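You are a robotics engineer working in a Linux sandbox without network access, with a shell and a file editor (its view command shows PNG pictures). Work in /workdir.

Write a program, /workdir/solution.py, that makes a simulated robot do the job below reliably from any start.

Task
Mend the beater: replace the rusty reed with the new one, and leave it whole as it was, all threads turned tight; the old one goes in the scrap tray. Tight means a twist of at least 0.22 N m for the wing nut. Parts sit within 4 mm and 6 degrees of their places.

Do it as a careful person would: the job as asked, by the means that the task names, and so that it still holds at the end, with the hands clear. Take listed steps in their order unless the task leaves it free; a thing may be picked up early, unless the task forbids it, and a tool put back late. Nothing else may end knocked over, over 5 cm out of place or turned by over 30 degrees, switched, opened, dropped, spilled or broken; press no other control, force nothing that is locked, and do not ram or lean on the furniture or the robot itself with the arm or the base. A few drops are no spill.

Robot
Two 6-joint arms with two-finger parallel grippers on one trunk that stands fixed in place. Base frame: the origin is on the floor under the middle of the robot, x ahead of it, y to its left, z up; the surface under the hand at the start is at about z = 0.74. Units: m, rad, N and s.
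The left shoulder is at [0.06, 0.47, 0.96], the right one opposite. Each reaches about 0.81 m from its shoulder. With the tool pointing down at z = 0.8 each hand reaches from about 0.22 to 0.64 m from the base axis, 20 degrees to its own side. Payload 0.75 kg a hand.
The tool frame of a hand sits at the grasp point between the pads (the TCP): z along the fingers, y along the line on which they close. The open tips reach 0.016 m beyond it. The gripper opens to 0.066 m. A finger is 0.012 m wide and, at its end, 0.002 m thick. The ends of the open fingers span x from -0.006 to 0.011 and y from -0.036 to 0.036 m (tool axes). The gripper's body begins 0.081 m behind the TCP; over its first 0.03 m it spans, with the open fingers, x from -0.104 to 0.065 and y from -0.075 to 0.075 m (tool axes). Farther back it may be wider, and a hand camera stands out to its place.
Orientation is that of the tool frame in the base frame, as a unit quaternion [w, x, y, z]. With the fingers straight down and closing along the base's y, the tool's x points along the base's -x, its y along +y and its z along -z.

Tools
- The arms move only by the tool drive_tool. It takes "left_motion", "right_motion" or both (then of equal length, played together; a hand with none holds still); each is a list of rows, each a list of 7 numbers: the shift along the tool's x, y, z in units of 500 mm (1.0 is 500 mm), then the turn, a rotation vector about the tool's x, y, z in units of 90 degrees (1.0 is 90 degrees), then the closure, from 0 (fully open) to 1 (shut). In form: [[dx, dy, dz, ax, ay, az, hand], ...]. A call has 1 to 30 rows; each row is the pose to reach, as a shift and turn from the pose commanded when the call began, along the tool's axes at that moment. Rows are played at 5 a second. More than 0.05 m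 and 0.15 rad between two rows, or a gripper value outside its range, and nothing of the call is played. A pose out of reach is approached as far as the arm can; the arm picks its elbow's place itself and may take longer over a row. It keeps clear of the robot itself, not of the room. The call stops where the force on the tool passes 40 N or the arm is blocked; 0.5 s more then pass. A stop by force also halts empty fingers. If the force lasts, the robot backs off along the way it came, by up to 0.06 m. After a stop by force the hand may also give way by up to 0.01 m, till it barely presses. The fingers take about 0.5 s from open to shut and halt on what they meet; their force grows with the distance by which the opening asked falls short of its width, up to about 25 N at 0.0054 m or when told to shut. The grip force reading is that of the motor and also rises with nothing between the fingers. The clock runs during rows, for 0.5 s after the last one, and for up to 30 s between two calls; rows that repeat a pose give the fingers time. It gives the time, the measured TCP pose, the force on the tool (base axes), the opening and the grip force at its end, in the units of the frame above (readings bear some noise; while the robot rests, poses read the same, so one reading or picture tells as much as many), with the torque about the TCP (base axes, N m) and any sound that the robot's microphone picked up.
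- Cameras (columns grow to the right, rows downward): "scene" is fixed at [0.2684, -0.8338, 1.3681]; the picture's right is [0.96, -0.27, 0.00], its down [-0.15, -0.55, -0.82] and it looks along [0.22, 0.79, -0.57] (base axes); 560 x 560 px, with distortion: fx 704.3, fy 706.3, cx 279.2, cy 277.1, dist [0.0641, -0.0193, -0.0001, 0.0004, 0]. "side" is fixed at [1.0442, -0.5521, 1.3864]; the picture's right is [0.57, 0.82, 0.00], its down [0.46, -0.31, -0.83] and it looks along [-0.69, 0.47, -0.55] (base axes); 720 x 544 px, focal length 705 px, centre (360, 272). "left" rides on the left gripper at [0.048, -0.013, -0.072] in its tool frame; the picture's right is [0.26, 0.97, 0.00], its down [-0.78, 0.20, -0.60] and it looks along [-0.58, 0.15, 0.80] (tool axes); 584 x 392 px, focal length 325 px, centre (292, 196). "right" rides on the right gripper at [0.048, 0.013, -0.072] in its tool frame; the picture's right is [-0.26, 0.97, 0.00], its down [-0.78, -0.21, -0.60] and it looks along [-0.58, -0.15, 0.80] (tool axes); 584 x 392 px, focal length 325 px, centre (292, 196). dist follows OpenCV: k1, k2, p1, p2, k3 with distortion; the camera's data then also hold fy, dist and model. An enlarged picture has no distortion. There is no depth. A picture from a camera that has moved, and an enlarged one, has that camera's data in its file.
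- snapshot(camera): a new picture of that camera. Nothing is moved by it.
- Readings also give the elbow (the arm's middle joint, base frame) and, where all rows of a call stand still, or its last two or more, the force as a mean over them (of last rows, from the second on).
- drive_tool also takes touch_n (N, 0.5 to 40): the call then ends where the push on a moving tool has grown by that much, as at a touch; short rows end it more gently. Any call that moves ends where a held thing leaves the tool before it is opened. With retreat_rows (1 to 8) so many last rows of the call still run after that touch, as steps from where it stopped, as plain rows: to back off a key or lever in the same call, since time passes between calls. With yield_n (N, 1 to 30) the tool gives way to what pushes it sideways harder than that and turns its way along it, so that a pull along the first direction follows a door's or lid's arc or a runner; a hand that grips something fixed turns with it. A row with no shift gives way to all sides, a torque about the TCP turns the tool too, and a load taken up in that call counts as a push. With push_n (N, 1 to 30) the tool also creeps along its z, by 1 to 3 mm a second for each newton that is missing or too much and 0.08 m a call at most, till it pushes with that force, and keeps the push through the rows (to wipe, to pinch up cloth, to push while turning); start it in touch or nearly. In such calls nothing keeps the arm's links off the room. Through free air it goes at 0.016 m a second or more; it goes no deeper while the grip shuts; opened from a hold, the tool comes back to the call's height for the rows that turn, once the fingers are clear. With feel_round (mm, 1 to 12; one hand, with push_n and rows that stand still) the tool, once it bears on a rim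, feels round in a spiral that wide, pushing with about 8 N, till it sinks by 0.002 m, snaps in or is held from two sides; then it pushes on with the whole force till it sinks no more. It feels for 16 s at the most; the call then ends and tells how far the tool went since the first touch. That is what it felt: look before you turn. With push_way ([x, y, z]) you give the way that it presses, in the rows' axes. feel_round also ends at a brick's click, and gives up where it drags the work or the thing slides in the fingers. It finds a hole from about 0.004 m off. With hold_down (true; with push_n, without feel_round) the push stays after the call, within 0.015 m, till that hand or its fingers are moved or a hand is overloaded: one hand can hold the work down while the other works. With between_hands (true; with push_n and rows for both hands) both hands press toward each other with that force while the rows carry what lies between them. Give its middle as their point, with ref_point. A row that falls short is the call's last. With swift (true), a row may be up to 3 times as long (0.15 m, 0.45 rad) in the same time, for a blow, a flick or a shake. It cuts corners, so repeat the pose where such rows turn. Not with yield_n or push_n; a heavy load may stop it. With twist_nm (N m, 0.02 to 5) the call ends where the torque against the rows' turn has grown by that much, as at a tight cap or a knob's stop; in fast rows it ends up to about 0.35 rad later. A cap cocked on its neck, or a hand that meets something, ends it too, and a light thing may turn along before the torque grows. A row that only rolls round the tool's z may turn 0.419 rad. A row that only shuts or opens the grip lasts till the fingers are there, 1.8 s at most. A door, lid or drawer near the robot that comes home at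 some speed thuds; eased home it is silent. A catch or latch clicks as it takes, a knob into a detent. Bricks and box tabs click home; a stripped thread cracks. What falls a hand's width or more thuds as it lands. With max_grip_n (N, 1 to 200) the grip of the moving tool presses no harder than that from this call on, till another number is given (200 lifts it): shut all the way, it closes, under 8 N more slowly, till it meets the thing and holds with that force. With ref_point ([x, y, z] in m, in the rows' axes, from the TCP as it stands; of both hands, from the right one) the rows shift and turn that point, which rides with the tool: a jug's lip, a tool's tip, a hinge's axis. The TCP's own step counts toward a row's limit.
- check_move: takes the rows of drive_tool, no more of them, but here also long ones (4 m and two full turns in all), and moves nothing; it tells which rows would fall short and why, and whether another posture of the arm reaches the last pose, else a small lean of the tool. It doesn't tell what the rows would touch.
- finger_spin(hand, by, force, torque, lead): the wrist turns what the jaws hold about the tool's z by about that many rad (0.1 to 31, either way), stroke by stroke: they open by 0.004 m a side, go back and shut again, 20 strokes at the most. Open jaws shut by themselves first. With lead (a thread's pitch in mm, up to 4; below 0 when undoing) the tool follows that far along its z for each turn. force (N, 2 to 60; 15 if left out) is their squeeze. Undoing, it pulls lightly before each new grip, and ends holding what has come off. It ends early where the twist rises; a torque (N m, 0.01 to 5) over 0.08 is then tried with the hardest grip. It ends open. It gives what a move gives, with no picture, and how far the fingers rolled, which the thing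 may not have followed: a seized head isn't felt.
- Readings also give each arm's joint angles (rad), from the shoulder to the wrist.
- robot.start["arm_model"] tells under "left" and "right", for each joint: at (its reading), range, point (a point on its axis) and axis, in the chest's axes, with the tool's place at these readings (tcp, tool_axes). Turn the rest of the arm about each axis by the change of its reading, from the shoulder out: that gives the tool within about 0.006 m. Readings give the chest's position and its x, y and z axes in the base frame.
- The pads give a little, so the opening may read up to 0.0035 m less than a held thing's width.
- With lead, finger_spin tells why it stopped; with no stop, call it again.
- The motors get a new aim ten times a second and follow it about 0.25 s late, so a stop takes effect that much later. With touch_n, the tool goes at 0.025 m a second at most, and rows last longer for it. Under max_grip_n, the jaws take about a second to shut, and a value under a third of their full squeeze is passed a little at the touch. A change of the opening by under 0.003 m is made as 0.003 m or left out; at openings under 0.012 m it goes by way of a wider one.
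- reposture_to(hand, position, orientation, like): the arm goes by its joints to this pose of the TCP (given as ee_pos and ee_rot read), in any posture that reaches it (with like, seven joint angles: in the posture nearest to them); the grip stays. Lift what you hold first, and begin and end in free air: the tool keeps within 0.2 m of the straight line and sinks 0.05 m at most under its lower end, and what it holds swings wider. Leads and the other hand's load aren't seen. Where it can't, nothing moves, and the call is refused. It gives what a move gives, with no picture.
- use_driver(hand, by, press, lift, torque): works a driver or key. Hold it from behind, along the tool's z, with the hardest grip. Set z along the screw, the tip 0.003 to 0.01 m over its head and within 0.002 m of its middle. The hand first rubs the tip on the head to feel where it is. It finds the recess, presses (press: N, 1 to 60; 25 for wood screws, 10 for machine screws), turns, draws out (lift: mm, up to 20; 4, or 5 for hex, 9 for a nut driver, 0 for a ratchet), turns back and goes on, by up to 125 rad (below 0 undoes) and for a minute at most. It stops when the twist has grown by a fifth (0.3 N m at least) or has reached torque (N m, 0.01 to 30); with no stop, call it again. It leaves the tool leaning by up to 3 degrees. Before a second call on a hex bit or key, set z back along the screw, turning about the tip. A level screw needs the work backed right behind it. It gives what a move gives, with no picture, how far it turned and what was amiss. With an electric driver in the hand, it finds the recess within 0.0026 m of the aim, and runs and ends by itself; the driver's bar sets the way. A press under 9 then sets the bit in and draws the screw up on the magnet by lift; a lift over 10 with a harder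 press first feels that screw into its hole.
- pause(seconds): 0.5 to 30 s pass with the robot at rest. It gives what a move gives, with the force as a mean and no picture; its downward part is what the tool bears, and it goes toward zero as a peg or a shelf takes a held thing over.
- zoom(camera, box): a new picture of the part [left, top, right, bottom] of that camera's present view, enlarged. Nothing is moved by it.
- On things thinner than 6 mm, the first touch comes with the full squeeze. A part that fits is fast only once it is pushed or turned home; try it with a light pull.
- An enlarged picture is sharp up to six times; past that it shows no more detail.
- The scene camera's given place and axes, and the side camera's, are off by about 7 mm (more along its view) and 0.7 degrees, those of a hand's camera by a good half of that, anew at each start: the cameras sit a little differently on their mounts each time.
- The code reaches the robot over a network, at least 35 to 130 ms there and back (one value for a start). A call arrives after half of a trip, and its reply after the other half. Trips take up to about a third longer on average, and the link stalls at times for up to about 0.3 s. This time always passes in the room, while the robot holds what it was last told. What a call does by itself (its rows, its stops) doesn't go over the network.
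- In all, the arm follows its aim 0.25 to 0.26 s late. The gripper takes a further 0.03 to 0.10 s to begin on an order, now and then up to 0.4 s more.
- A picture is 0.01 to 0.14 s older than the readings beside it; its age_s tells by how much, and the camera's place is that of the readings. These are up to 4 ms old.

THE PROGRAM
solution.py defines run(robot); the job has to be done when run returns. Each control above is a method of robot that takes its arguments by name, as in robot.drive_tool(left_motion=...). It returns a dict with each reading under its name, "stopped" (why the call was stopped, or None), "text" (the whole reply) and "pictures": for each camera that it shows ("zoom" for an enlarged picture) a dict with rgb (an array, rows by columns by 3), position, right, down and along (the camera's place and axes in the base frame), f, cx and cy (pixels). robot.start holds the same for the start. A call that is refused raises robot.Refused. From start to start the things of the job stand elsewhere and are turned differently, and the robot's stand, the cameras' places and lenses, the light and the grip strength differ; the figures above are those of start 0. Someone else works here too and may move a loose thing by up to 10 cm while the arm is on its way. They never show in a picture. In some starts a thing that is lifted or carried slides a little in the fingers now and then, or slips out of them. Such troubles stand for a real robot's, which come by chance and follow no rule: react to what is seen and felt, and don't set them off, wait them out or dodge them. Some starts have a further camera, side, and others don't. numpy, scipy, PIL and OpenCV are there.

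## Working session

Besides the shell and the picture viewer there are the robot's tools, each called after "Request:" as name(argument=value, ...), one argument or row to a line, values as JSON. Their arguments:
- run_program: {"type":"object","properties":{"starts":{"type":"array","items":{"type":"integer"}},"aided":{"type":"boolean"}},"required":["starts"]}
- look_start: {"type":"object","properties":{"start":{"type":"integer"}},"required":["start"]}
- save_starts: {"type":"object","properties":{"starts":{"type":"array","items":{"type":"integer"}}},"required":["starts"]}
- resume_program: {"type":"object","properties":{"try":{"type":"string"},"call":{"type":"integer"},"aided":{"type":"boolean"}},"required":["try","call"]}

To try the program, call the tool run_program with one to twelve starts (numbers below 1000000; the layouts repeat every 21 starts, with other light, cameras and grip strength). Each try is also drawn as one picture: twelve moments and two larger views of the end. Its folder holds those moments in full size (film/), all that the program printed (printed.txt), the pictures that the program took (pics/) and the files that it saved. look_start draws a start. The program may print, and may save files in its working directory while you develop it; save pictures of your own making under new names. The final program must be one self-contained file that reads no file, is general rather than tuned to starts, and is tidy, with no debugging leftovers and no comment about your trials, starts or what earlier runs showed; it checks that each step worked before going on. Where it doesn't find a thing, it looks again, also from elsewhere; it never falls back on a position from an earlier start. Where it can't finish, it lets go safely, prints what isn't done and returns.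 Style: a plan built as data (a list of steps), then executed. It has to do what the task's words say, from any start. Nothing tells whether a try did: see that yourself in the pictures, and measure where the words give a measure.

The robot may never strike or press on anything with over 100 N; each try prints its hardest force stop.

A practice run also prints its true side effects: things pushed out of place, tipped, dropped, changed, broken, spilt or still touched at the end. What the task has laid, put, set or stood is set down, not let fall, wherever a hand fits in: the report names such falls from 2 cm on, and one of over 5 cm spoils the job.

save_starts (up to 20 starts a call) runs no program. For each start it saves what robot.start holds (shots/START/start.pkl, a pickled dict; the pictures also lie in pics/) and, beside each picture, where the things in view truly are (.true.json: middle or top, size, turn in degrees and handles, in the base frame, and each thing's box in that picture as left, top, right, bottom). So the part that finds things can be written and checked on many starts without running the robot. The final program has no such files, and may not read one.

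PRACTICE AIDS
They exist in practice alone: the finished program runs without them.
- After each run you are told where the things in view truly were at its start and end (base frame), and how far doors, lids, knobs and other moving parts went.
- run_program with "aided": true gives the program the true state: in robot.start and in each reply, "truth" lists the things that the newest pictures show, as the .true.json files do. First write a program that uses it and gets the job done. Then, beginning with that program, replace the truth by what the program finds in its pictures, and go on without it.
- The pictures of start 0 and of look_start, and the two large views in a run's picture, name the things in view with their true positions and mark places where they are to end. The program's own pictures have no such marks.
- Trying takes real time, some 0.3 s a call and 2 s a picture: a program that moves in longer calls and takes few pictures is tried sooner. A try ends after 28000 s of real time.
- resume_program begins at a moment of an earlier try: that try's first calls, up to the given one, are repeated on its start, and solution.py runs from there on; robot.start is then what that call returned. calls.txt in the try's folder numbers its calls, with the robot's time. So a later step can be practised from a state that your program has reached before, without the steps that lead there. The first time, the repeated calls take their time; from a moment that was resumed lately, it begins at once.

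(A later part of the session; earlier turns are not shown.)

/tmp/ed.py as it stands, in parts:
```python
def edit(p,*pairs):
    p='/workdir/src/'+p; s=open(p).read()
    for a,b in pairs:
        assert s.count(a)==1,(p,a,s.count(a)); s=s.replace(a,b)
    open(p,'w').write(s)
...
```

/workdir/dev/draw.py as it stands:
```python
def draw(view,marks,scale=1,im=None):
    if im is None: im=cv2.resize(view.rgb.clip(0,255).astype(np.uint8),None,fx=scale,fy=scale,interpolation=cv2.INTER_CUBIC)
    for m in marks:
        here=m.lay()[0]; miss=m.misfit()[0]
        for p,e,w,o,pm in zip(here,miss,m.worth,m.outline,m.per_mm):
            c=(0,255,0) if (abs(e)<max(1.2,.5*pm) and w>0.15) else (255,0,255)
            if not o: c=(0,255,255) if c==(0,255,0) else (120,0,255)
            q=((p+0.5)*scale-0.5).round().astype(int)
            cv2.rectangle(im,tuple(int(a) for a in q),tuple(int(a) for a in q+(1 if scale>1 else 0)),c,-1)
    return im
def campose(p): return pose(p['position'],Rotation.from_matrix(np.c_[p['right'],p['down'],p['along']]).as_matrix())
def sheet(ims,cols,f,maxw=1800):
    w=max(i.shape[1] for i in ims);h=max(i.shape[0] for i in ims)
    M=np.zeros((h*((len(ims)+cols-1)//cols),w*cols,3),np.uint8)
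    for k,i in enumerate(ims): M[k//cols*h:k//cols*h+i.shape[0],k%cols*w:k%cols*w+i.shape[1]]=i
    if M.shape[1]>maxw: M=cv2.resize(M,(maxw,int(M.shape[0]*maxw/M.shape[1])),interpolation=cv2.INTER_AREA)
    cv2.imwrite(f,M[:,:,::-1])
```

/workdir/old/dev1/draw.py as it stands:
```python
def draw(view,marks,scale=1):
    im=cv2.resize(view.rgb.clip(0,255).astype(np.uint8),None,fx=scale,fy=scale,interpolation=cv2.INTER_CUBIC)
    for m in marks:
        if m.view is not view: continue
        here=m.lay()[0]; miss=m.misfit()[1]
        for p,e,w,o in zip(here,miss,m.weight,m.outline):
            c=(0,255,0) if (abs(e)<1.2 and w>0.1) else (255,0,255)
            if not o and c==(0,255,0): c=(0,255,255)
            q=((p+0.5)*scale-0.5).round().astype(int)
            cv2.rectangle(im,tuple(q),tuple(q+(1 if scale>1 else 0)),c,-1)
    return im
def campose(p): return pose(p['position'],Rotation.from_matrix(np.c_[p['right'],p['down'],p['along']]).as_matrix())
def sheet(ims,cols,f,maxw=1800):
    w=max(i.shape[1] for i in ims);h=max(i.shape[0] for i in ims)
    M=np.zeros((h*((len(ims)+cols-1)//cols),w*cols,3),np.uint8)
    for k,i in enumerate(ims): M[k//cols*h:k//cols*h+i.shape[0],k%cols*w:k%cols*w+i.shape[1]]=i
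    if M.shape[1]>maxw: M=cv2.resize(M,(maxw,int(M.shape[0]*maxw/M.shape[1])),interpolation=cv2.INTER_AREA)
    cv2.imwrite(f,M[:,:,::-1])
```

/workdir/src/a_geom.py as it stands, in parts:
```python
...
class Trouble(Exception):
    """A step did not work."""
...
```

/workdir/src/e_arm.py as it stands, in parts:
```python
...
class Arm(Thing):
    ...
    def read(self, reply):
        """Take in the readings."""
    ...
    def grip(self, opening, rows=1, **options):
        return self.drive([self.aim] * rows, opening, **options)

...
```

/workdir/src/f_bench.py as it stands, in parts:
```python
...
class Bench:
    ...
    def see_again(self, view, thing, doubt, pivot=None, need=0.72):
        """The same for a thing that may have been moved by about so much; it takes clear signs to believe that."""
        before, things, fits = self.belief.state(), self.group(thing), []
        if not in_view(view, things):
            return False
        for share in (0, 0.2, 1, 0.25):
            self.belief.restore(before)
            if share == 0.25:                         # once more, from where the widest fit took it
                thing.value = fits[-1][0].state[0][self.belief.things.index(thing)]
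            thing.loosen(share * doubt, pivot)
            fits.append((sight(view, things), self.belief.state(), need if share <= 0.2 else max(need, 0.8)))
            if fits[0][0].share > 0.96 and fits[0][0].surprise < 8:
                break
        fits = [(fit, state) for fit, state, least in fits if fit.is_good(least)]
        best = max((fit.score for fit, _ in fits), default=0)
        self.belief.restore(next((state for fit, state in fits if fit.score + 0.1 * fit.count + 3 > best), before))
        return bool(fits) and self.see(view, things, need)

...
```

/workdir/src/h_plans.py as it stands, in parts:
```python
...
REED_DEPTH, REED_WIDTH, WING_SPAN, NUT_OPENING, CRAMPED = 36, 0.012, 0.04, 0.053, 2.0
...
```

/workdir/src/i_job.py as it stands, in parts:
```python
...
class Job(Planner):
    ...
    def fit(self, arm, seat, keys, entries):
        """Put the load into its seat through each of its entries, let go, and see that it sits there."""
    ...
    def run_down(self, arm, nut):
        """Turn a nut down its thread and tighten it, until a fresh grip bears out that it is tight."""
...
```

```bash
cd /workdir; cat src/i_job.py
```

```text
# ---------------------------------------------------------------- the job

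INF = np.inf
PITCH, MOST_STROKES = 0.001, 25
SNUG, FIRM, ENOUGH, TIGHT = 0.13, 0.25, 0.29, 0.35      # N m as read, with up to 0.06 of the wrist's own friction
HEAVY = 9.0                                             # N as read on a rising hand, with some 5 of its own friction
SLID = np.array([6 * MM, 0.3 * MM, 9 * MM, 0.4 * DEG, 6 * DEG, 0.5 * DEG])      # in the tool's axes
TIPPED = np.array([4 * MM, 0.7 * MM, 6 * MM, 2 * DEG, 10 * DEG, 3 * DEG])


class Job(Planner):
    """The steps. Each can be begun again after trouble, and goes on from what is then known."""

    def __init__(self, robot):
        super().__init__(robot)
        self.home, self.astray, self.origins, self.troubles = None, [], {}, 0
        self.turns_left = {nut: (THREAD_TOP - NUT_SEAT) / PITCH for nut in self.nuts.values()}

    # ---- looking

    def survey(self):
        for arm in self.arms:
            arm.synchronise()
        self.find(self.frame, flat(0.46, 0, TABLE_HEIGHT, 0), 0.4, self.calibrate)

    def calibrate(self, frame):
        """Learn from views of the beater how each arm and camera truly stand; gives whether it showed to both."""
        self.keep_out = [(NEIGHBOURS, pose(frame.pose[:3, 3]))]
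        for arm in self.arms:
            shown = 0
            self.rest(self.other(arm))
            for heading, slope, distance in ((-80, 35, 0.36), (-20, 40, 0.36), (-150, 25, 0.32), (90, 12, 0.32)):
                points = corners([frame, self.cap])[np.r_[:32, -8:0]]
                if self.go_to_look(arm, points, heading * DEG * arm.sign, slope * DEG, distance):
                    view = self.view(arm.camera)
                    self.see(view, arm.fingers)
                    if self.see_again(view, frame, MOVED, need=0.86):
                        self.mat.add(view)
                        shown += 1
            self.rest(arm)
            if shown < 2:
                self.keep_out = []
                return False
        view = self.view(self.scene)
        if self.see(view, self.group(frame)):
            self.mat.add(view)
        return True

    def locate(self, thing, aside):
        """Find a thing that stands beside the beater."""
        if not thing.found:
            self.find(thing, self.frame.pose @ flat(0, aside, 0, 90 * DEG), 0.3)

    def see_from_aside(self, arm, thing):
        """Have a hand look at a thing that the other's camera does not show; None if it cannot."""
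        if not self.go_to_look(arm, corners(self.group(thing)), -50 * DEG * arm.sign, 40 * DEG, 0.3):
            return None
        view = self.view(arm.camera)
        shown = self.see_again(view, thing, MOVED) if in_view(view, self.group(thing)) else None
        self.rest(arm)
        return shown

    def confirm(self, camera, thing, points=None):
        """Look at a thing that stands; it is trouble if it, or what bears it, has gone or been moved."""
        base = self.base_of(thing)
        was, view = base.pose, self.view(camera, points)
        shown = self.see_again(view, base, MOVED, need=0.6 if base.shape is NUT else 0.72)
        if thing.shape is NUT and base is self.frame and in_view(view, [thing]):
            base.loosen(doubts(1))                    # a nut tells best where its stud is
            if self.see_again(view, thing, doubts(0, 1.5, 0, 30)):
                shown = True
            elif shown and points is None:
                self.miss(thing)
        elif thing not in self.group(base):
            self.see(view, [thing])
        if not shown:
            hidden = not in_view(view, self.group(base))
            shown = self.see_from_aside(self.other(camera.parent), base)
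            if not (hidden if shown is None else shown):
                self.miss(base)
        if norm(gap(was, base.pose) * (1, 1, 1, 0.1, 0.1, 0.1)) > 0.012:
            raise Trouble(f"the {base.name} has been moved")

    def miss(self, thing):
        self.astray.append(thing)
        raise Trouble(f"the {thing.name} is not where it was")

    def see_load(self, arm, view):
        """See how the load lies in the hand; the fingers' opening changes where it slides between them."""
        doubt = TIPPED if arm.load.shape is NUT else SLID
        if abs(arm.width - arm.held_width) > 0.0007:
            arm.load.loosen(0.6 * doubt, FINGER_TIP)
            arm.held_width = arm.width
        return self.see_again(view, arm.load, doubt, FINGER_TIP)

    def is_askew(self, part):
        """Whether the cap is held the wrong way up, a reed by its edge, or a nut tipped, ridden up or by its hub."""
        arm = part.parent
        if arm not in self.arms:
            return False
        if part is self.cap:
            return not is_from_top(arm.grasp)
        if part.shape is not NUT:
            return at(inv(part.value), FINGER_TIP)[2] > at(arm.grasp.tool, FINGER_TIP)[2] + 0.009
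        return tilt_of(DOWN @ part.value) > 8 * DEG or part.value[2, 3] < 0.012 or arm.grasp.width < WING_SPAN

    # ---- taking and leaving

    def reach_for(self, arm, thing, grasp):
        """Bring the open hand round a thing, looking on the way."""
        self.rest(self.other(arm))
        self.travel(arm, arm.backed(thing.pose @ grasp.tool, 0.08))
        arm.grasp, arm.opening = grasp, grasp.opening
        self.confirm(arm.camera, thing)
        self.check(arm, arm.line(arm.backed(thing.pose @ grasp.tool, 0.024), speed=0.07))
        self.confirm(arm.camera, thing)
        self.check(arm, arm.line(thing.pose @ grasp.tool, speed=0.03))
        self.confirm(arm.camera, thing)
        self.check(arm, arm.settle(thing.pose @ grasp.tool, [FINGER_TIP], 1.3, 1.6, 1.5, 5))

    def shut_on(self, arm, thing):
        """Grip a thing and take it over."""
        width = arm.grasp.width
        arm.grip(max(width - 0.012, 0), 4)
        if not -0.007 < arm.width - width < 0.002:
            raise Trouble(f"the {arm.name} hand did not get hold of the {thing.name}")
        if thing.parent not in self.arms:
            self.origins[thing] = thing.parent, thing.value
        thing.hang_on(arm)
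        thing.loosen(np.r_[0.3 * MM, 1 * MM, 0.3 * MM, 0.7 * DEG, 0.7 * DEG, 0.7 * DEG], FINGER_TIP)
        arm.load, arm.held_width = thing, arm.width

    def lift_out(self, arm, thing, grasp):
        """Take a thing out of its seat or off the mat, and see how it lies in the hand."""
        base = self.base_of(thing)
        if thing.shape is NUT:                        # while the hand is set, its tips are not to catch on the mat
            self.reach_for(arm, thing, grasp._replace(tool=raised(grasp.tool, 0.002)))
            self.check(arm, arm.line(raised(arm.pose, gap(arm.pose, thing.pose @ grasp.tool)[2]), free=False))
        else:
            self.reach_for(arm, thing, grasp)
        way = [thing.pose] + self.ways_out(thing, levelled(thing.pose, 2 * STUD_SPAN))
        self.shut_on(arm, thing)
        self.check(arm, arm.line(*[place @ inv(way[0]) @ arm.pose for place in way[1:]], speed=0.03))
        self.see_lifted(arm, base)

    def see_lifted(self, arm, base):
        """See how a load that has just been lifted lies in the hand, and where that which bore it now stands."""
        thing = arm.load
        thing.loosen(doubts(0.7, 0.7, 1.5, 1.5), FINGER_TIP)
        if thing.shape is not NUT:                    # the fingers hold a flat thing square, midway between them
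            normal = max(np.r_[thing.value[:3, :3].T, -thing.value[:3, :3].T], key=lambda axis: axis[1])
            square = nudged(thing.value, np.r_[0, 0, 0, np.cross(normal, Y)])
            square[1, 3] -= at(square, thing.shape[0].corners)[:, 1].mean()
            thing.pin(square, np.array([INF, 0.8 * MM, INF, 0.8 * DEG, INF, 0.8 * DEG]))
        view = self.view(arm.camera)
        self.see_load(arm, view)
        if base is not thing:
            base.loosen(doubts(1, yaw=0.4))
            if not self.see(view, self.group(base)) and thing.shape is NUT:
                self.confirm(arm.camera, base)

    def let_go(self, arm, parent, height=0.0, opening=None):
        """Stop pressing and open the hand; the thing then stands level, so high on the table or in the frame."""
        thing, arm.load = arm.load, None
        arm.drive([arm.joints - arm.offset] * 4, [arm.opening] + [opening or arm.grasp.opening] * 3)
        del self.origins[thing]
        thing.hang_on(parent)
        thing.loosen(doubts(1.5, 10, 5, 1.5))
        thing.pin(flat(*thing.value[:2, 3], height, yaw_of(thing.value)), doubts(INF, 0, 0, INF))

    def withdraw(self, arm):
        self.check(arm, arm.line(arm.backed(arm.pose, 0.025), arm.backed(arm.pose, 0.06), speed=0.06))

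    def lower(self, arm, place):
        """Bring the load down till it stands at a place."""
        thing = arm.load

        def tool(height):
            target = raised(place, height) @ inv(thing.value)
            return raised(target, max(place[2, 3] + height + 0.001 - at(target, FINGER_TIP)[2], 0))

        self.travel(arm, tool(0.03))
        self.see_load(arm, self.view(arm.camera))
        self.check(arm, arm.line(tool(0.006), speed=0.04))
        self.check(arm, arm.line(tool(-0.0015), speed=0.015, free=False))

    def lay(self, arm, place):
        """Set the load down on the mat."""
        thing = arm.load
        self.lower(arm, place)
        self.let_go(arm, self.table)
        self.withdraw(arm)
        self.confirm(arm.camera, thing)

    def lay_aside(self, part):
        choice = self.spot(part)
        if choice is None:
            raise Trouble(f"there is no free place for the {part.name}")
        self.lay(choice[1], choice[3])

    def regrip(self, reed):
        """Stand a reed that has slid on the beater's foot, fenced in by the open fingers, and grip it as at first."""
        arm, choice = reed.parent, self.ledge(reed)
        if choice is None:
            raise Trouble(f"the {reed.name} cannot be stood anywhere")
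        _, place, first, last = choice
        self.lower(arm, first)
        self.check(arm, arm.line(raised(last, -0.003) @ inv(reed.value), speed=0.02, free=False))
        reed.place(inv(arm.pose) @ place, 0.4 * SLID)
        self.let_go(arm, self.frame, FOOT_TOP, 0.028)
        self.check(arm, arm.line(reed.pose @ arm.grasp.tool, speed=0.02))
        self.check(arm, arm.settle(reed.pose @ arm.grasp.tool, [FINGER_TIP], 2, 2, 2, 4))
        self.shut_on(arm, reed)
        reed.loosen(0.4 * SLID, FINGER_TIP)
        self.check(arm, arm.line(raised(arm.pose, FOR_REED.lift), speed=0.03))
        self.see_lifted(arm, self.frame)

    def hand_over(self, part):
        """Pass a part that is held the wrong way up to the other hand, which takes it from its top."""
        giver, taker = part.parent, self.other(part.parent)
        self.rest(taker)
        meeting = self.meeting(part, giver, giver.grasp._replace(tool=inv(part.value)))
        if meeting is None:
            raise Trouble(f"the hands cannot turn the {part.name} over")
        self.travel(giver, meeting[0])
        self.see_load(giver, self.view(giver.camera))
        self.reach_for(taker, part, meeting[1])
        self.shut_on(taker, part)
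        giver.load = None
        giver.grip(giver.grasp.opening, 3)
        self.check(giver, giver.line(giver.pose @ pose(-0.06 * Z), speed=0.05))
        self.rest(giver)
        self.see_load(taker, self.view(taker.camera))

    def rake(self, part):
        """Draw a part out from the beater's side, where no hand has the room to grasp it."""
        choice = self.raking(part)
        if choice is None:
            raise Trouble(f"no hand can get at the {part.name}")
        _, arm, grasp, shift = choice
        self.reach_for(arm, part, grasp)
        pressed = raised(arm.pose, -0.003)
        self.check(arm, arm.line(pressed, pose(shift) @ pressed, speed=0.02, free=False))
        self.withdraw(arm)
        self.find(part, flat(*(part.pose[:2, 3] + shift[:2]), TABLE_HEIGHT, yaw_of(part.pose)), 0.25, self.examine)

    def take(self, part, plan):
        """Get a part into a hand in such a way that a plan for it works; gives the arm and where the part goes."""
        for _ in range(8):
            choice = None if self.is_askew(part) else plan(part)
            if part.parent not in self.arms:
                makeshifts = self.handling(part).makeshifts
                choice = choice or (makeshifts and self.choose(part, self.ways_out(part, part.pose), grasps=makeshifts))
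                if choice:
                    self.lift_out(choice[1], part, choice[2])
                elif part is self.cap and part.parent is self.table:
                    self.rake(part)
                else:
                    self.astray += [part] * (part.parent is self.table)       # it may have been mistaken
                    break
            elif choice:
                return choice[1], choice[3]
            elif part is self.cap and self.is_askew(part):
                self.hand_over(part)
            elif self.handling(part) is FOR_REED:
                self.regrip(part)
            else:
                self.lay_aside(part)
        raise Trouble(f"no arm can take the {part.name} where it has to go")

    # ---- the beater as a whole

    def slide(self, place):
        """Take the beater by its cap and slide it over the mat to a place; it is too heavy to be lifted."""
        choice = self.slide_choice(place, least=-0.01)
        if choice is None:
            raise Trouble("there is no free way for the beater")
        _, arm, grasp, via = choice
        self.reach_for(arm, self.frame, grasp)
        self.home = self.frame.pose if self.home is None else self.home
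        self.shut_on(arm, self.frame)
        tool, offset = inv(self.frame.value), arm.offset
        for stop in (via, via, place, place, place):      # a repeated move makes up for what the drag kept back
            arm.line(raised(stop @ tool, 0.0015), speed=0.03)
        arm.offset = offset
        arm.line(raised(arm.pose, gap(arm.pose, place @ tool)[2]), free=False)
        self.let_go(arm, self.table)
        self.frame.loosen(doubts(3, yaw=1.5))
        self.withdraw(arm)
        self.confirm(arm.camera, self.frame)
        if norm(gap(self.frame.pose, place) * (1, 1, 0, 0, 0, 0.15)) > 0.025:
            raise Trouble("the beater did not get to its place")

    def fetch_beater(self):
        self.mat.add_under(self.frame)
        place = self.work_place()
        if place is not None:
            self.slide(place)

    def return_beater(self):
        if self.home is not None:
            self.slide(self.home)

    # ---- the nuts

    @staticmethod
    def turning_grasps(nut):
        """Grasps for turning a nut; low on its thread, the fingertips keep a little farther off the cap."""
        height = np.clip(THREAD_TOP - 0.001 - nut.value[2, 3], 0, 0.003)
        return [grasp._replace(tool=raised(grasp.tool, height)) for grasp in FOR_NUT.grasps]

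    def reach_to_turn(self, nut, way):
< truncated lines 315-356 >
...         self.run_up(arm, nut)
            self.draw_off(arm, nut)
        if nut.parent in self.arms:
            self.lay_aside(nut)

    def run_up(self, arm, nut):
        """Turn a nut until it has left its thread, both by the count of its turns and by its height."""
        for _ in range(MOST_STROKES):
            roll = arm.joints[5]
            self.check(arm, self.half_turn(arm, nut, -1))
            self.turns_left[nut] -= (roll - arm.joints[5]) / (2 * np.pi)
            if self.turns_left[nut] < -0.6 and nut.value[2, 3] > THREAD_TOP + 0.4 * PITCH:
                return
            self.wind_back(arm, -1)
            if self.turns_left[nut] > 0:
                self.recentre(arm, nut)
        raise Trouble(f"the {nut.name} does not come up")

    def draw_off(self, arm, nut):
        """Lift a nut off its stud; if the beater comes along, it is let down again for more turns."""
        self.shut_on(arm, nut)
        aim, offset = arm.aim, arm.offset
        self.check(arm, arm.line(raised(arm.pose, FOR_NUT.lift), speed=0.03))
        if arm.pull > HEAVY and not self.see(self.view(arm.camera), self.group(self.frame), need=0.85):
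            arm.drive(list(np.linspace(arm.aim, aim, 10)) + [aim])
            arm.offset, self.turns_left[nut] = offset, 1
            self.frame.loosen(doubts(2, yaw=1))
            self.let_go(arm, self.frame, THREAD_TOP)
            self.pin_on_stud(nut)
            raise Trouble(f"the {nut.name} is still on its thread")
        self.see_lifted(arm, self.frame)

    def pin_on_stud(self, nut):
        nut.pin(flat(*self.seat(nut)[:3, 3], yaw_of(nut.value)), doubts(0.1, 0.1, 0.2, INF))

    # ---- the cap and the reeds

    def remove_cap(self):
        if self.cap.parent is not self.table or not self.seat_for(self.cap):
            self.lay(*self.take(self.cap, self.spot))
        self.old_reed.loosen(doubts(0.7, 0, 0.7, 0.2))

    def scrap_reed(self):
        reed = self.old_reed
        if reed.parent is self.tray:
            return
        arm, course = self.take(reed, self.scrap_place)
        way, path = ([place @ inv(reed.value) for place in places] for places in course)
        self.travel(arm, way[0])
        if abs(arm.width - arm.held_width) > 0.0015:
            self.see_load(arm, self.view(arm.camera))
            raise Trouble(f"the {reed.name} has slid in the fingers")
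        if any(self.share_in_tray(self.view(camera), "mat") > 0.05 for camera in (arm.camera, self.scene)):
            self.confirm(arm.camera, self.tray)
        self.check(arm, arm.line(way[1], speed=0.04))
        self.check(arm, arm.line(*way[2:], speed=0.015, free=False))
        arm.drive([arm.aim] * 6, np.linspace(0.018, FULL_OPENING, 6))
        arm.load = None
        reed.hang_on(self.tray)
        reed.found = False
        self.check(arm, arm.line(*path, speed=0.03, free=False))
        self.withdraw(arm)

    def inspect_tray(self):
        arm = self.nearest_arm(self.tray)
        heading = (-90, -45, -135, 0)[self.troubles % 4] * DEG * arm.sign
        posted = self.go_to_look(arm, corners([self.tray]), heading, 20 * DEG, 0.3)
        if self.share_in_tray(self.view(arm.camera if posted else self.scene), "wood") < 0.3:
            raise Trouble("no rust shows in the tray")

    # ---- fitting

    def post_watcher(self, arm, seat, points):
        """The cameras that watch the load go to its seat: one from the side and, with the last word, its own hand's."""
        other, room = self.other(arm), arm.body(arm.solve(self.frame.pose @ seat @ inv(arm.load.value)))
        heading = yaw_of(self.frame.pose) - (35, 15, 50)[self.troubles % 3] * DEG * other.sign
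        posted = self.go_to_look(other, points, heading, 60 * DEG, 0.24, room, 30)
        other.loosen(np.r_[np.zeros(6), 3 * SLACK, np.zeros(6)])
        return [other.camera if posted else self.scene, arm.camera]

    def window(self, camera, arm, thing, points):
        """What a watching camera is to enlarge."""
        if camera is arm.camera:
            return None
        return np.r_[points, corners([thing, self.frame] if thing is self.new_reed else [thing])]

    def watch(self, arm, cameras, points):
        """See how the load lies to the frame; either may have been nudged."""
        thing = arm.load
        self.frame.loosen(doubts(0.5, yaw=0.2))
        thing.loosen(doubts(0.2, 0.3, 0.3, 0.3), FINGER_TIP)
        frame_shown = load_shown = False
        for camera in cameras:
            view = self.view(camera, self.window(camera, arm, thing, points))
            shown = self.see_again(view, self.frame, NUDGED, need=0.78)
            frame_shown |= shown
            load_shown |= (shown or camera is arm.camera) and self.see_load(arm, view)
        if not frame_shown:
            self.astray.append(self.frame)
        if not (frame_shown and load_shown):
            raise Trouble(f"the {(thing if frame_shown else self.frame).name} does not show")
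        if self.is_askew(thing):
            raise Trouble(f"the {thing.name} sits askew in the fingers")

    def misfit(self, thing, goal, keys):
        """By how much a thing's key points miss their places at a goal on the frame."""
        return at(inv(self.frame.pose) @ thing.pose, keys) - at(goal, keys)

    def round_keys(self, place, keys):
        """Points a little above and below the key points of a part at a place on the frame."""
        return at(self.frame.pose @ place, np.concatenate([keys + Z * 0.025, keys - Z * 0.04]))

    def align(self, arm, goal, keys, cameras, across, free):
        """Look and correct until the load's key points are within so many mm of a goal on the frame."""
        thing, points = arm.load, self.round_keys(goal, keys)
        for attempt in range(4):
            self.watch(arm, cameras, points)
            miss = self.misfit(thing, goal, keys) / MM
            if np.hypot(*miss.T[:2]).max() < across * (1.4 + 0.15 * attempt) and np.abs(miss[:, 2]).max() < 2:
                if attempt or not free:
                    break
            target, held = self.frame.pose @ goal @ inv(thing.value), at(thing.value, keys)
            if np.abs(miss).max() > (14 if free or not attempt else 8):
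                raise Trouble(f"the {thing.name} has slid or caught on the frame")
            self.check(arm, arm.approach(target, held, 1.3 * across, 1.6) if free
                       else arm.settle(target, held, across, 2.0, 1.5, 4))

    def enter(self, arm, seat, keys, cameras, entry, across, free):
        """Bring the load through an opening that begins so high above its seat and leaves so many mm to spare."""
        thing = arm.load

        def tool(goal):
            return self.frame.pose @ goal @ inv(thing.value)

        for attempt in range(7):
            mouth = pose(turn(Z * 2.4 * attempt) @ X * 0.35 * MM * np.sqrt(max(attempt - 1, 0))) @ raised(seat, entry)
            self.check(arm, arm.line(tool(raised(mouth, 0.005)), speed=0.025))
            self.align(arm, raised(mouth, 0.003), keys, cameras, across, free)
            if free:
                self.check(arm, arm.approach(tool(mouth), at(thing.value, keys), across, 1.1, 6))
            depth = self.misfit(thing, mouth, keys)[:, 2].mean() + min(entry + 0.001, 0.007)
            self.check(arm, arm.line(raised(arm.pose, -depth), speed=0.012, free=False))
            self.watch(arm, cameras, self.round_keys(mouth, keys))
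            if self.misfit(thing, mouth, keys)[:, 2].max() < -0.003:
                return
        raise Trouble(f"the {thing.name} does not go in")

    def fit(self, arm, seat, keys, entries):
        """Put the load into its seat through each of its entries, let go, and see that it sits there."""
        thing = arm.load
        self.travel(arm, self.ways_out(thing, self.frame.pose @ seat)[-1] @ inv(thing.value))
        points = self.round_keys(raised(seat, entries[0][0]), keys)
        cameras = self.post_watcher(arm, seat, points)
        thing.loosen(0.4 * SLID, FINGER_TIP)
        self.watch(arm, cameras, points)
        way = self.ways_out(thing, self.frame.pose @ seat)[1:]
        self.check(arm, arm.line(*[place @ inv(thing.value) for place in reversed(way)], speed=0.04))
        for number, (entry, across) in enumerate(entries):
            self.enter(arm, seat, keys, cameras, entry, across, number == 0)
        self.check(arm, arm.line(self.frame.pose @ raised(seat, -0.001) @ inv(thing.value), speed=0.02, free=False))
        self.let_go(arm, self.frame, seat[2, 3])
        self.withdraw(arm)
        thing.loosen(doubts(0.5, 3, 1.5, 0.3))
        for camera in cameras:
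            self.confirm(camera, thing, self.window(camera, arm, thing, self.round_keys(seat, keys)))
        if not self.is_seated(thing):
            raise Trouble(f"the {thing.name} does not sit in its place")

    def is_seated(self, part):
        """Whether a part is in its place on the frame; a nut, anywhere on its thread."""
        if part.parent is not self.frame:
            return False
        if part.shape is NUT:
            step = gap(self.seat(part), part.value)
            return norm(step[:2]) < 0.003 and step[2] < 0.003
        ends = at(part.value, (0.114 * Y, -0.114 * Y)) - self.seat(part)[:3, 3]
        return np.all(np.abs(ends[:, 0]) < 0.008) and np.all(np.abs(ends[:, 2]) < 0.003)

    def fit_reed(self):
        if not self.is_seated(self.new_reed):
            keys = np.array([0.114 * Y, -0.114 * Y])
            self.fit(*self.take(self.new_reed, self.seat_for), keys, [(0.081, 0.9), (0.0125, 1.6)])

    def fit_cap(self):
        if not self.is_seated(self.cap):
            self.fit(*self.take(self.cap, self.seat_for), np.array([STUD_SPAN * Y, -STUD_SPAN * Y]), [(0.036, 0.8)])

    def screw_on(self, side):
        nut = self.nuts[side]
        if not self.is_seated(nut):
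            self.cap.loosen(doubts(0.8, 0.2, 0.1, 0.2))
            self.fit(*self.take(nut, self.seat_for), np.zeros((1, 3)), [(STUD_TOP - THREAD_TOP, 0.5)])
            self.pin_on_stud(nut)
        arm = self.reach_to_turn(nut, 1)
        self.run_down(arm, nut)
        arm.grip(NUT_OPENING, 3)
        self.withdraw(arm)
        nut.loosen(doubts(0, 2, 0, 8))
        self.confirm(arm.camera, nut)
        if nut.value[2, 3] > NUT_SEAT + 0.0025:
            raise Trouble(f"the {nut.name} is not down on the cap")

    def run_down(self, arm, nut):
        """Turn a nut down its thread and tighten it, until a fresh grip bears out that it is tight."""
        firm_grips = 0
        for _ in range(MOST_STROKES):
            if firm_grips:
                arm.grip(WING_SPAN - 0.009, 3)
            bears = firm_grips or self.turn_on(arm, nut)
            goal = max(TIGHT - 0.02 * firm_grips, ENOUGH)
            twist = self.tighten(arm, nut, goal) if bears else 0
            if firm_grips and twist >= goal:
                return
            firm_grips = firm_grips + 1 if twist >= FIRM else 0
            self.wind_back(arm, 1)
            self.recentre(arm, nut)
        raise Trouble(f"the {nut.name} does not get tight")

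    def turn_on(self, arm, nut):
        """Give a nut half a turn, slowly where it is near the cap; gives whether it came to bear."""
        near = nut.value[2, 3] < NUT_SEAT + 1.2 * PITCH
        stopped = self.half_turn(arm, nut, 1, 0.125 if near else 0.4, twist_nm=SNUG if near else 1.5 * SNUG)
        return bool(stopped) or arm.twist > SNUG

    def tighten(self, arm, nut, goal):
        """Turn the nut on in small steps, so few that the pads do not creep off its wings; gives the twist reached."""
        twists = [0.17]
        while twists[-1] < goal and len(twists) < 7 and sum(t >= FIRM for t in twists) < 3 and arm.joints[5] < 2.8:
            if self.stroke(arm, nut, 0.06, 0.03, wait=0) or arm.width < WING_SPAN - 0.006:
                raise Trouble(f"the fingers slipped off the {nut.name}")
            twists.append(min(arm.twist, twists[-1] + 0.09))          # a leap of the reading is not believed at once
        self.stroke(arm, nut, -0.04, wait=0)
        return max(twists)

    # ---- trouble

    def back_off(self, arm):
        """Take a hand up and away from whatever it was at; a load that it has lost is to be looked for."""
        thing = arm.load
        if thing is self.frame:
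            self.let_go(arm, self.table)
            self.astray.append(thing)
        elif thing and arm.width < arm.held_width - 0.004:
            arm.load = None
            thing.hang_on(self.table)
            self.mark_found(thing, False)
            self.astray.append(thing)
        if not arm.load:
            if arm.opening < arm.width + 0.001:
                arm.grip(min(max(arm.width + 0.025, 0.04), 0.056), 3)
            if arm.pose[2, 3] < TABLE_HEIGHT + 0.2:
                self.withdraw(arm)
            return
        seat = self.frame.pose @ self.seat(thing)
        low = seat if norm(gap(thing.pose, seat)[:2]) < 0.02 else flat(*thing.pose[:2, 3], TABLE_HEIGHT + 0.01, 0)
        rise = self.ways_out(thing, low)[1][2, 3] - thing.pose[2, 3]
        if rise > 0 and arm.ease(raised(arm.pose, rise)) > -0.1:
            self.check(arm, arm.line(raised(arm.pose, rise), speed=0.03))

    def seek(self, thing):
        """Find what has gone astray: in the seat that it came from or was going to, or else on the table."""
        near, value = flat(*thing.pose[:2, 3], TABLE_HEIGHT, yaw_of(thing.pose)), inv(self.frame.pose) @ thing.pose
        seats = [self.origins.get(thing, (thing.parent, thing.value))]
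        if thing in self.origins and seats[0][0] is not self.frame:       # it has slipped on its way to the frame
            seats += [(self.frame, self.seat(thing))] * (norm(gap(value, self.seat(thing))[:2]) < 0.06)
        for parent, value in seats:
            if parent is not self.table:
                thing.place(value, doubts(), parent)
                if self.examine(thing):
                    return
        if thing is self.cap:
            self.find(thing, near, 0.25, self.examine)
        else:
            self.find(thing, near)

    def recover(self):
        """Get the hands clear, and find what is not where it was."""
        self.troubles += 1
        for arm in self.arms:
            self.back_off(arm)
        while self.astray:
            thing = self.astray[0]
            if thing.parent not in self.arms:
                self.seek(thing)
            self.astray = [other for other in self.astray if other is not thing]

    def put_down(self, arm):
        """Leave the work: what the hand holds is laid aside or, where that cannot be, lowered till it bears."""
        with contextlib.suppress(Trouble):
            self.back_off(arm)
            if arm.load:
                self.lay_aside(arm.load)
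        if arm.load:
            arm.line(raised(arm.pose, self.table.pose[2, 3] - corners([arm.load])[:, 2].min()), free=False, touch_n=12)
            self.let_go(arm, self.table)
            self.withdraw(arm)
        self.rest(arm)
```

```bash
cd /workdir; sed -n 312,358p src/i_job.py; cat src/z_run.py; cat /tmp/ed.py; cat build.py; cat dev/go.py
```

```text
        return [grasp._replace(tool=raised(grasp.tool, height)) for grasp in FOR_NUT.grasps]

    def reach_to_turn(self, nut, way):
        """Bring a hand round a nut on its stud so that the wrist can roll this way; gives the arm."""
        choice = self.choose(nut, self.ways_out(nut, raised(nut.pose, 0.004)))
        if choice is None:
            raise Trouble(f"no arm reaches the {nut.name}")
        arm = choice[1]
        grasp = min(self.turning_grasps(nut), key=lambda g: abs(way * arm.solve(nut.pose @ g.tool)[5] + 0.5))
        self.reach_for(arm, nut, grasp)
        return arm

    def stroke(self, arm, nut, angle, pace=0.4, wait=3, **options):
        """Grip the nut and turn it; gives why the robot stopped, if it did."""
        start = arm.joints[5]
        stopped = arm.drive([arm.aim] * wait + arm.rolled(angle, pace), WING_SPAN - 0.009, **options)
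        angle = arm.joints[5] - start
        height = np.clip(nut.value[2, 3] - angle / (2 * np.pi) * PITCH, NUT_SEAT - 0.3 * PITCH, THREAD_TOP + PITCH)
        nut.value = raised(nut.value, height - nut.value[2, 3]) @ turned(-Z * angle)
        return stopped

    def half_turn(self, arm, nut, way, pace=0.4, **options):
        stopped = self.stroke(arm, nut, way * min(np.pi, 2.0 - way * arm.joints[5]), pace, **options)
        if arm.width < WING_SPAN - 0.006:
            raise Trouble(f"the fingers slipped off the {nut.name}")
        return stopped

    def wind_back(self, arm, way):
        """Open the hand and roll it back to the nut's other wings."""
        back = np.pi * (way * arm.joints[5] > np.pi - 2.8)
        self.check(arm, arm.drive([arm.aim] * 2 + arm.rolled(-way * back), NUT_OPENING))

    def recentre(self, arm, nut):
        """Look at the nut between the open fingers and set the hand on it again."""
        self.frame.loosen(doubts(0.7, yaw=0.3))
        nut.loosen(doubts(0, 0.1, 0, 4))
        self.confirm(arm.camera, nut)
        tool = min((nut.pose @ grasp.tool for grasp in self.turning_grasps(nut)), key=lambda t: norm(gap(arm.pose, t)))
        self.check(arm, arm.settle(tool, [FINGER_TIP], 1.4, 1.7, 2.5, 4))

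    def unscrew(self, side):
        nut = self.nuts[side]
        if nut.parent is self.frame:
            arm = self.reach_to_turn(nut, -1)
            self.run_up(arm, nut)
            self.draw_off(arm, nut)
        if nut.parent in self.arms:


# What a step is for, what does it, and whether the later steps depend on it.
Step = collections.namedtuple("Step", "words action vital", defaults=[True])
PLAN = [Step("find the beater", Job.survey),
        Step("find the new reed", lambda job: job.locate(job.block, -0.22)),
        Step("find the scrap tray", lambda job: job.locate(job.tray, 0.27)),
        Step("bring the beater within reach", Job.fetch_beater),
        Step("take off the right nut", lambda job: job.unscrew("right")),
        Step("take off the left nut", lambda job: job.unscrew("left")),
        Step("take off the cap", Job.remove_cap),
        Step("lay the rusty reed in the tray", Job.scrap_reed),
        Step("see the rusty reed lie in the tray", Job.inspect_tray, vital=False),
        Step("set the new reed in the frame", Job.fit_reed),
        Step("put the cap back", Job.fit_cap),
        Step("screw the right nut on tight", lambda job: job.screw_on("right")),
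        Step("screw the left nut on tight", lambda job: job.screw_on("left")),
        Step("put the beater back in its place", Job.return_beater),
        Step("take the hands clear", Job.clear_hands)]
TRIES = 7


def carry_out(robot, job, step):
    """Try a step until it has worked; gives whether it did."""
    for attempt in range(TRIES):
        try:
            if attempt:
                job.recover()
            step.action(job)
            return True
        except (Trouble, robot.Refused) as trouble:
            print(f"Trying to {step.words}: {trouble}.")
    return False


def run(robot):
    job, undone = Job(robot), list(PLAN)
    for step in PLAN:
        if carry_out(robot, job, step):
            undone.remove(step)
        elif step.vital:
            for arm in job.arms:
                with contextlib.suppress(Trouble, robot.Refused):
                    job.put_down(arm)
            break
    print("Not done: " + "; ".join(step.words for step in undone) + "." if undone else "The beater is mended.")
def edit(p,*pairs):
    p='/workdir/src/'+p; s=open(p).read()
    for a,b in pairs:
        assert s.count(a)==1,(p,a,s.count(a)); s=s.replace(a,b)
    open(p,'w').write(s)
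def between(p,a,b,new):
    p='/workdir/src/'+p; s=open(p).read(); i=s.index(a); j=s.index(b,i) if b else len(s)
    open(p,'w').write(s[:i]+new+s[j:])
import sys,glob,base64,re,os
src=''.join(open(f).read() for f in sorted(glob.glob('/workdir/src/*.py')))
if len(sys.argv)>1:
    src+=open('/workdir/dev/harness.py').read()+open('/workdir/dev/draw.py').read()
    if len(sys.argv)>2:
        src+='STATE=%r\n'%base64.b64encode(open(sys.argv[2],'rb').read()).decode()
        src+='N0=%s\n'%re.findall(r'_(\d+)\.pkl',sys.argv[2])[0]
    else: src+='STATE=None\nN0=0\n'
    src+='LAST=%s\n'%os.environ.get('LAST','99')
    src+=open('/workdir/dev/'+sys.argv[1]).read()
open('/workdir/solution.py','w').write(src); compile(src,'s','exec'); print(len(src.splitlines()),'lines')
def note(*a): open('trace.txt','a').write(' '.join(map(str,a))+'\n')
def _wrap(cls,name,after):
    f=getattr(cls,name)
    def g(s,*a,**k):
        r=f(s,*a,**k); note(s.link.robot.n,name,after(s,r,*a,**k)); return r
    setattr(cls,name,g)
_wrap(Job,'align',lambda s,r,arm,goal,keys,*a:s.misfit(arm.load,goal,keys).ravel()/MM)
_wrap(Job,'stroke',lambda s,r,arm,nut,*a,**k:f'z{nut.value[2,3]/MM:.2f} j{arm.joints[5]:.2f} T{arm.twist:.2f} w{arm.width} {"STOP" if r else ""}')
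_wrap(Job,'shut_on',lambda s,r,arm,thing:f'{arm.name} {thing.name} w{arm.width}')
_wrap(Job,'see_load',lambda s,r,arm,view:f'{r} w{arm.width} {mm(arm.load.value)}')
_wrap(Job,'share_in_tray',lambda s,r,view,c:f'{view.camera.name} {c} {r:.3f}')
_rec=Job.recover
def _recover(s):
    open(f'stateR_{s.link.robot.n}.pkl','wb').write(dumps(s)); _rec(s)
Job.recover=_recover
_init=Trouble.__init__
def _tinit(s,*a):
    _init(s,*a); note(_R[0].n,'TROUBLE',a,'>'.join(f.name for f in traceback.extract_stack()[-6:-1]))
Trouble.__init__=_tinit
_R=[None]
def run(robot):
    R=_R[0]=Rec(robot,N0); first=0
    if STATE:
        job=restored(R); first=job.step
    else: job=Job(R)
    try:
        if STATE and getattr(job,'busy',False): job.recover()
        for i,step in enumerate(PLAN):
            words=step.words
            if i<first or i>=LAST: continue
            job.step=i; job.busy=False; open(f'state{i}_{R.n}.pkl','wb').write(dumps(job)); job.busy=True
            note(f'[{i}] {words} call {R.n} t {job.link.reply["clock"]:.0f}')
            if not carry_out(R,job,step):
                print('FAILED',i)
                if step.vital: break
        else: print('DONE')
        job.step=i+1; job.busy=False; open(f'stateE_{R.n}.pkl','wb').write(dumps(job)); note('end',R.n,job.link.reply['clock'])
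    except Exception: print(brief()); note(traceback.format_exc()); open(f'stateX_{R.n}.pkl','wb').write(dumps(job))
    finally: R.save()
```

```bash
cd /workdir; export OMP_NUM_THREADS=1 OPENBLAS_NUM_THREADS=1
python - <<'E'
exec(open('/tmp/ed.py').read())
edit('f_bench.py',("        best = max((fit.score for fit, _ in fits), default=0)\n",
"        best = max((fit.score for fit, _ in fits if fit.share > fits[0][0].share - 0.03), default=0)\n"))
edit('i_job.py',("        self.run_down(arm, nut)\n        arm.grip(NUT_OPENING, 3)\n","        twist = self.run_down(arm, nut)\n        arm.grip(NUT_OPENING, 3)\n"),
("""            raise Trouble(f"the {nut.name} is not down on the cap")
""","""            raise Trouble(f"the {nut.name} is not down on the cap")
        print(f"The {nut.name} is tight: it bears {twist:.2f} N m as read.")
"""),
('''until a fresh grip bears out that it is tight."""''','''until a fresh grip bears that out; gives the twist reached."""'''),
("            if firm_grips and twist >= goal:\n                return\n","            if firm_grips and twist >= goal:\n                return twist\n"))
E
awk 'length>120' src/*.py; timeout 500 python dev/t5.py 0 8 2>&1 | tail -20
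```

```text
The right nut is tight: it bears 0.35 N m as read.
The left nut is tight: it bears 0.35 N m as read.
0 [745, 748] ['0.0', '0.0', '0.0', '2.0'] pics 164 [353. -91. -10.] (array([ 458., -108.,  -15.]), '0.35 l lean-24 off0') 25s
The right nut is tight: it bears 0.35 N m as read.
The left nut is tight: it bears 0.35 N m as read.
8 [748, 751] ['0.1', '0.2', '2.0', '2.0'] pics 167 [383.  26.  -0.] (array([488.,  84.,  -0.]), '0.01 l lean-6 off0') 48s
```

```bash
cd /workdir; mkdir -p old/v32; cp src/*.py old/v32/; python build.py go.py
```

```text
2395 lines
```

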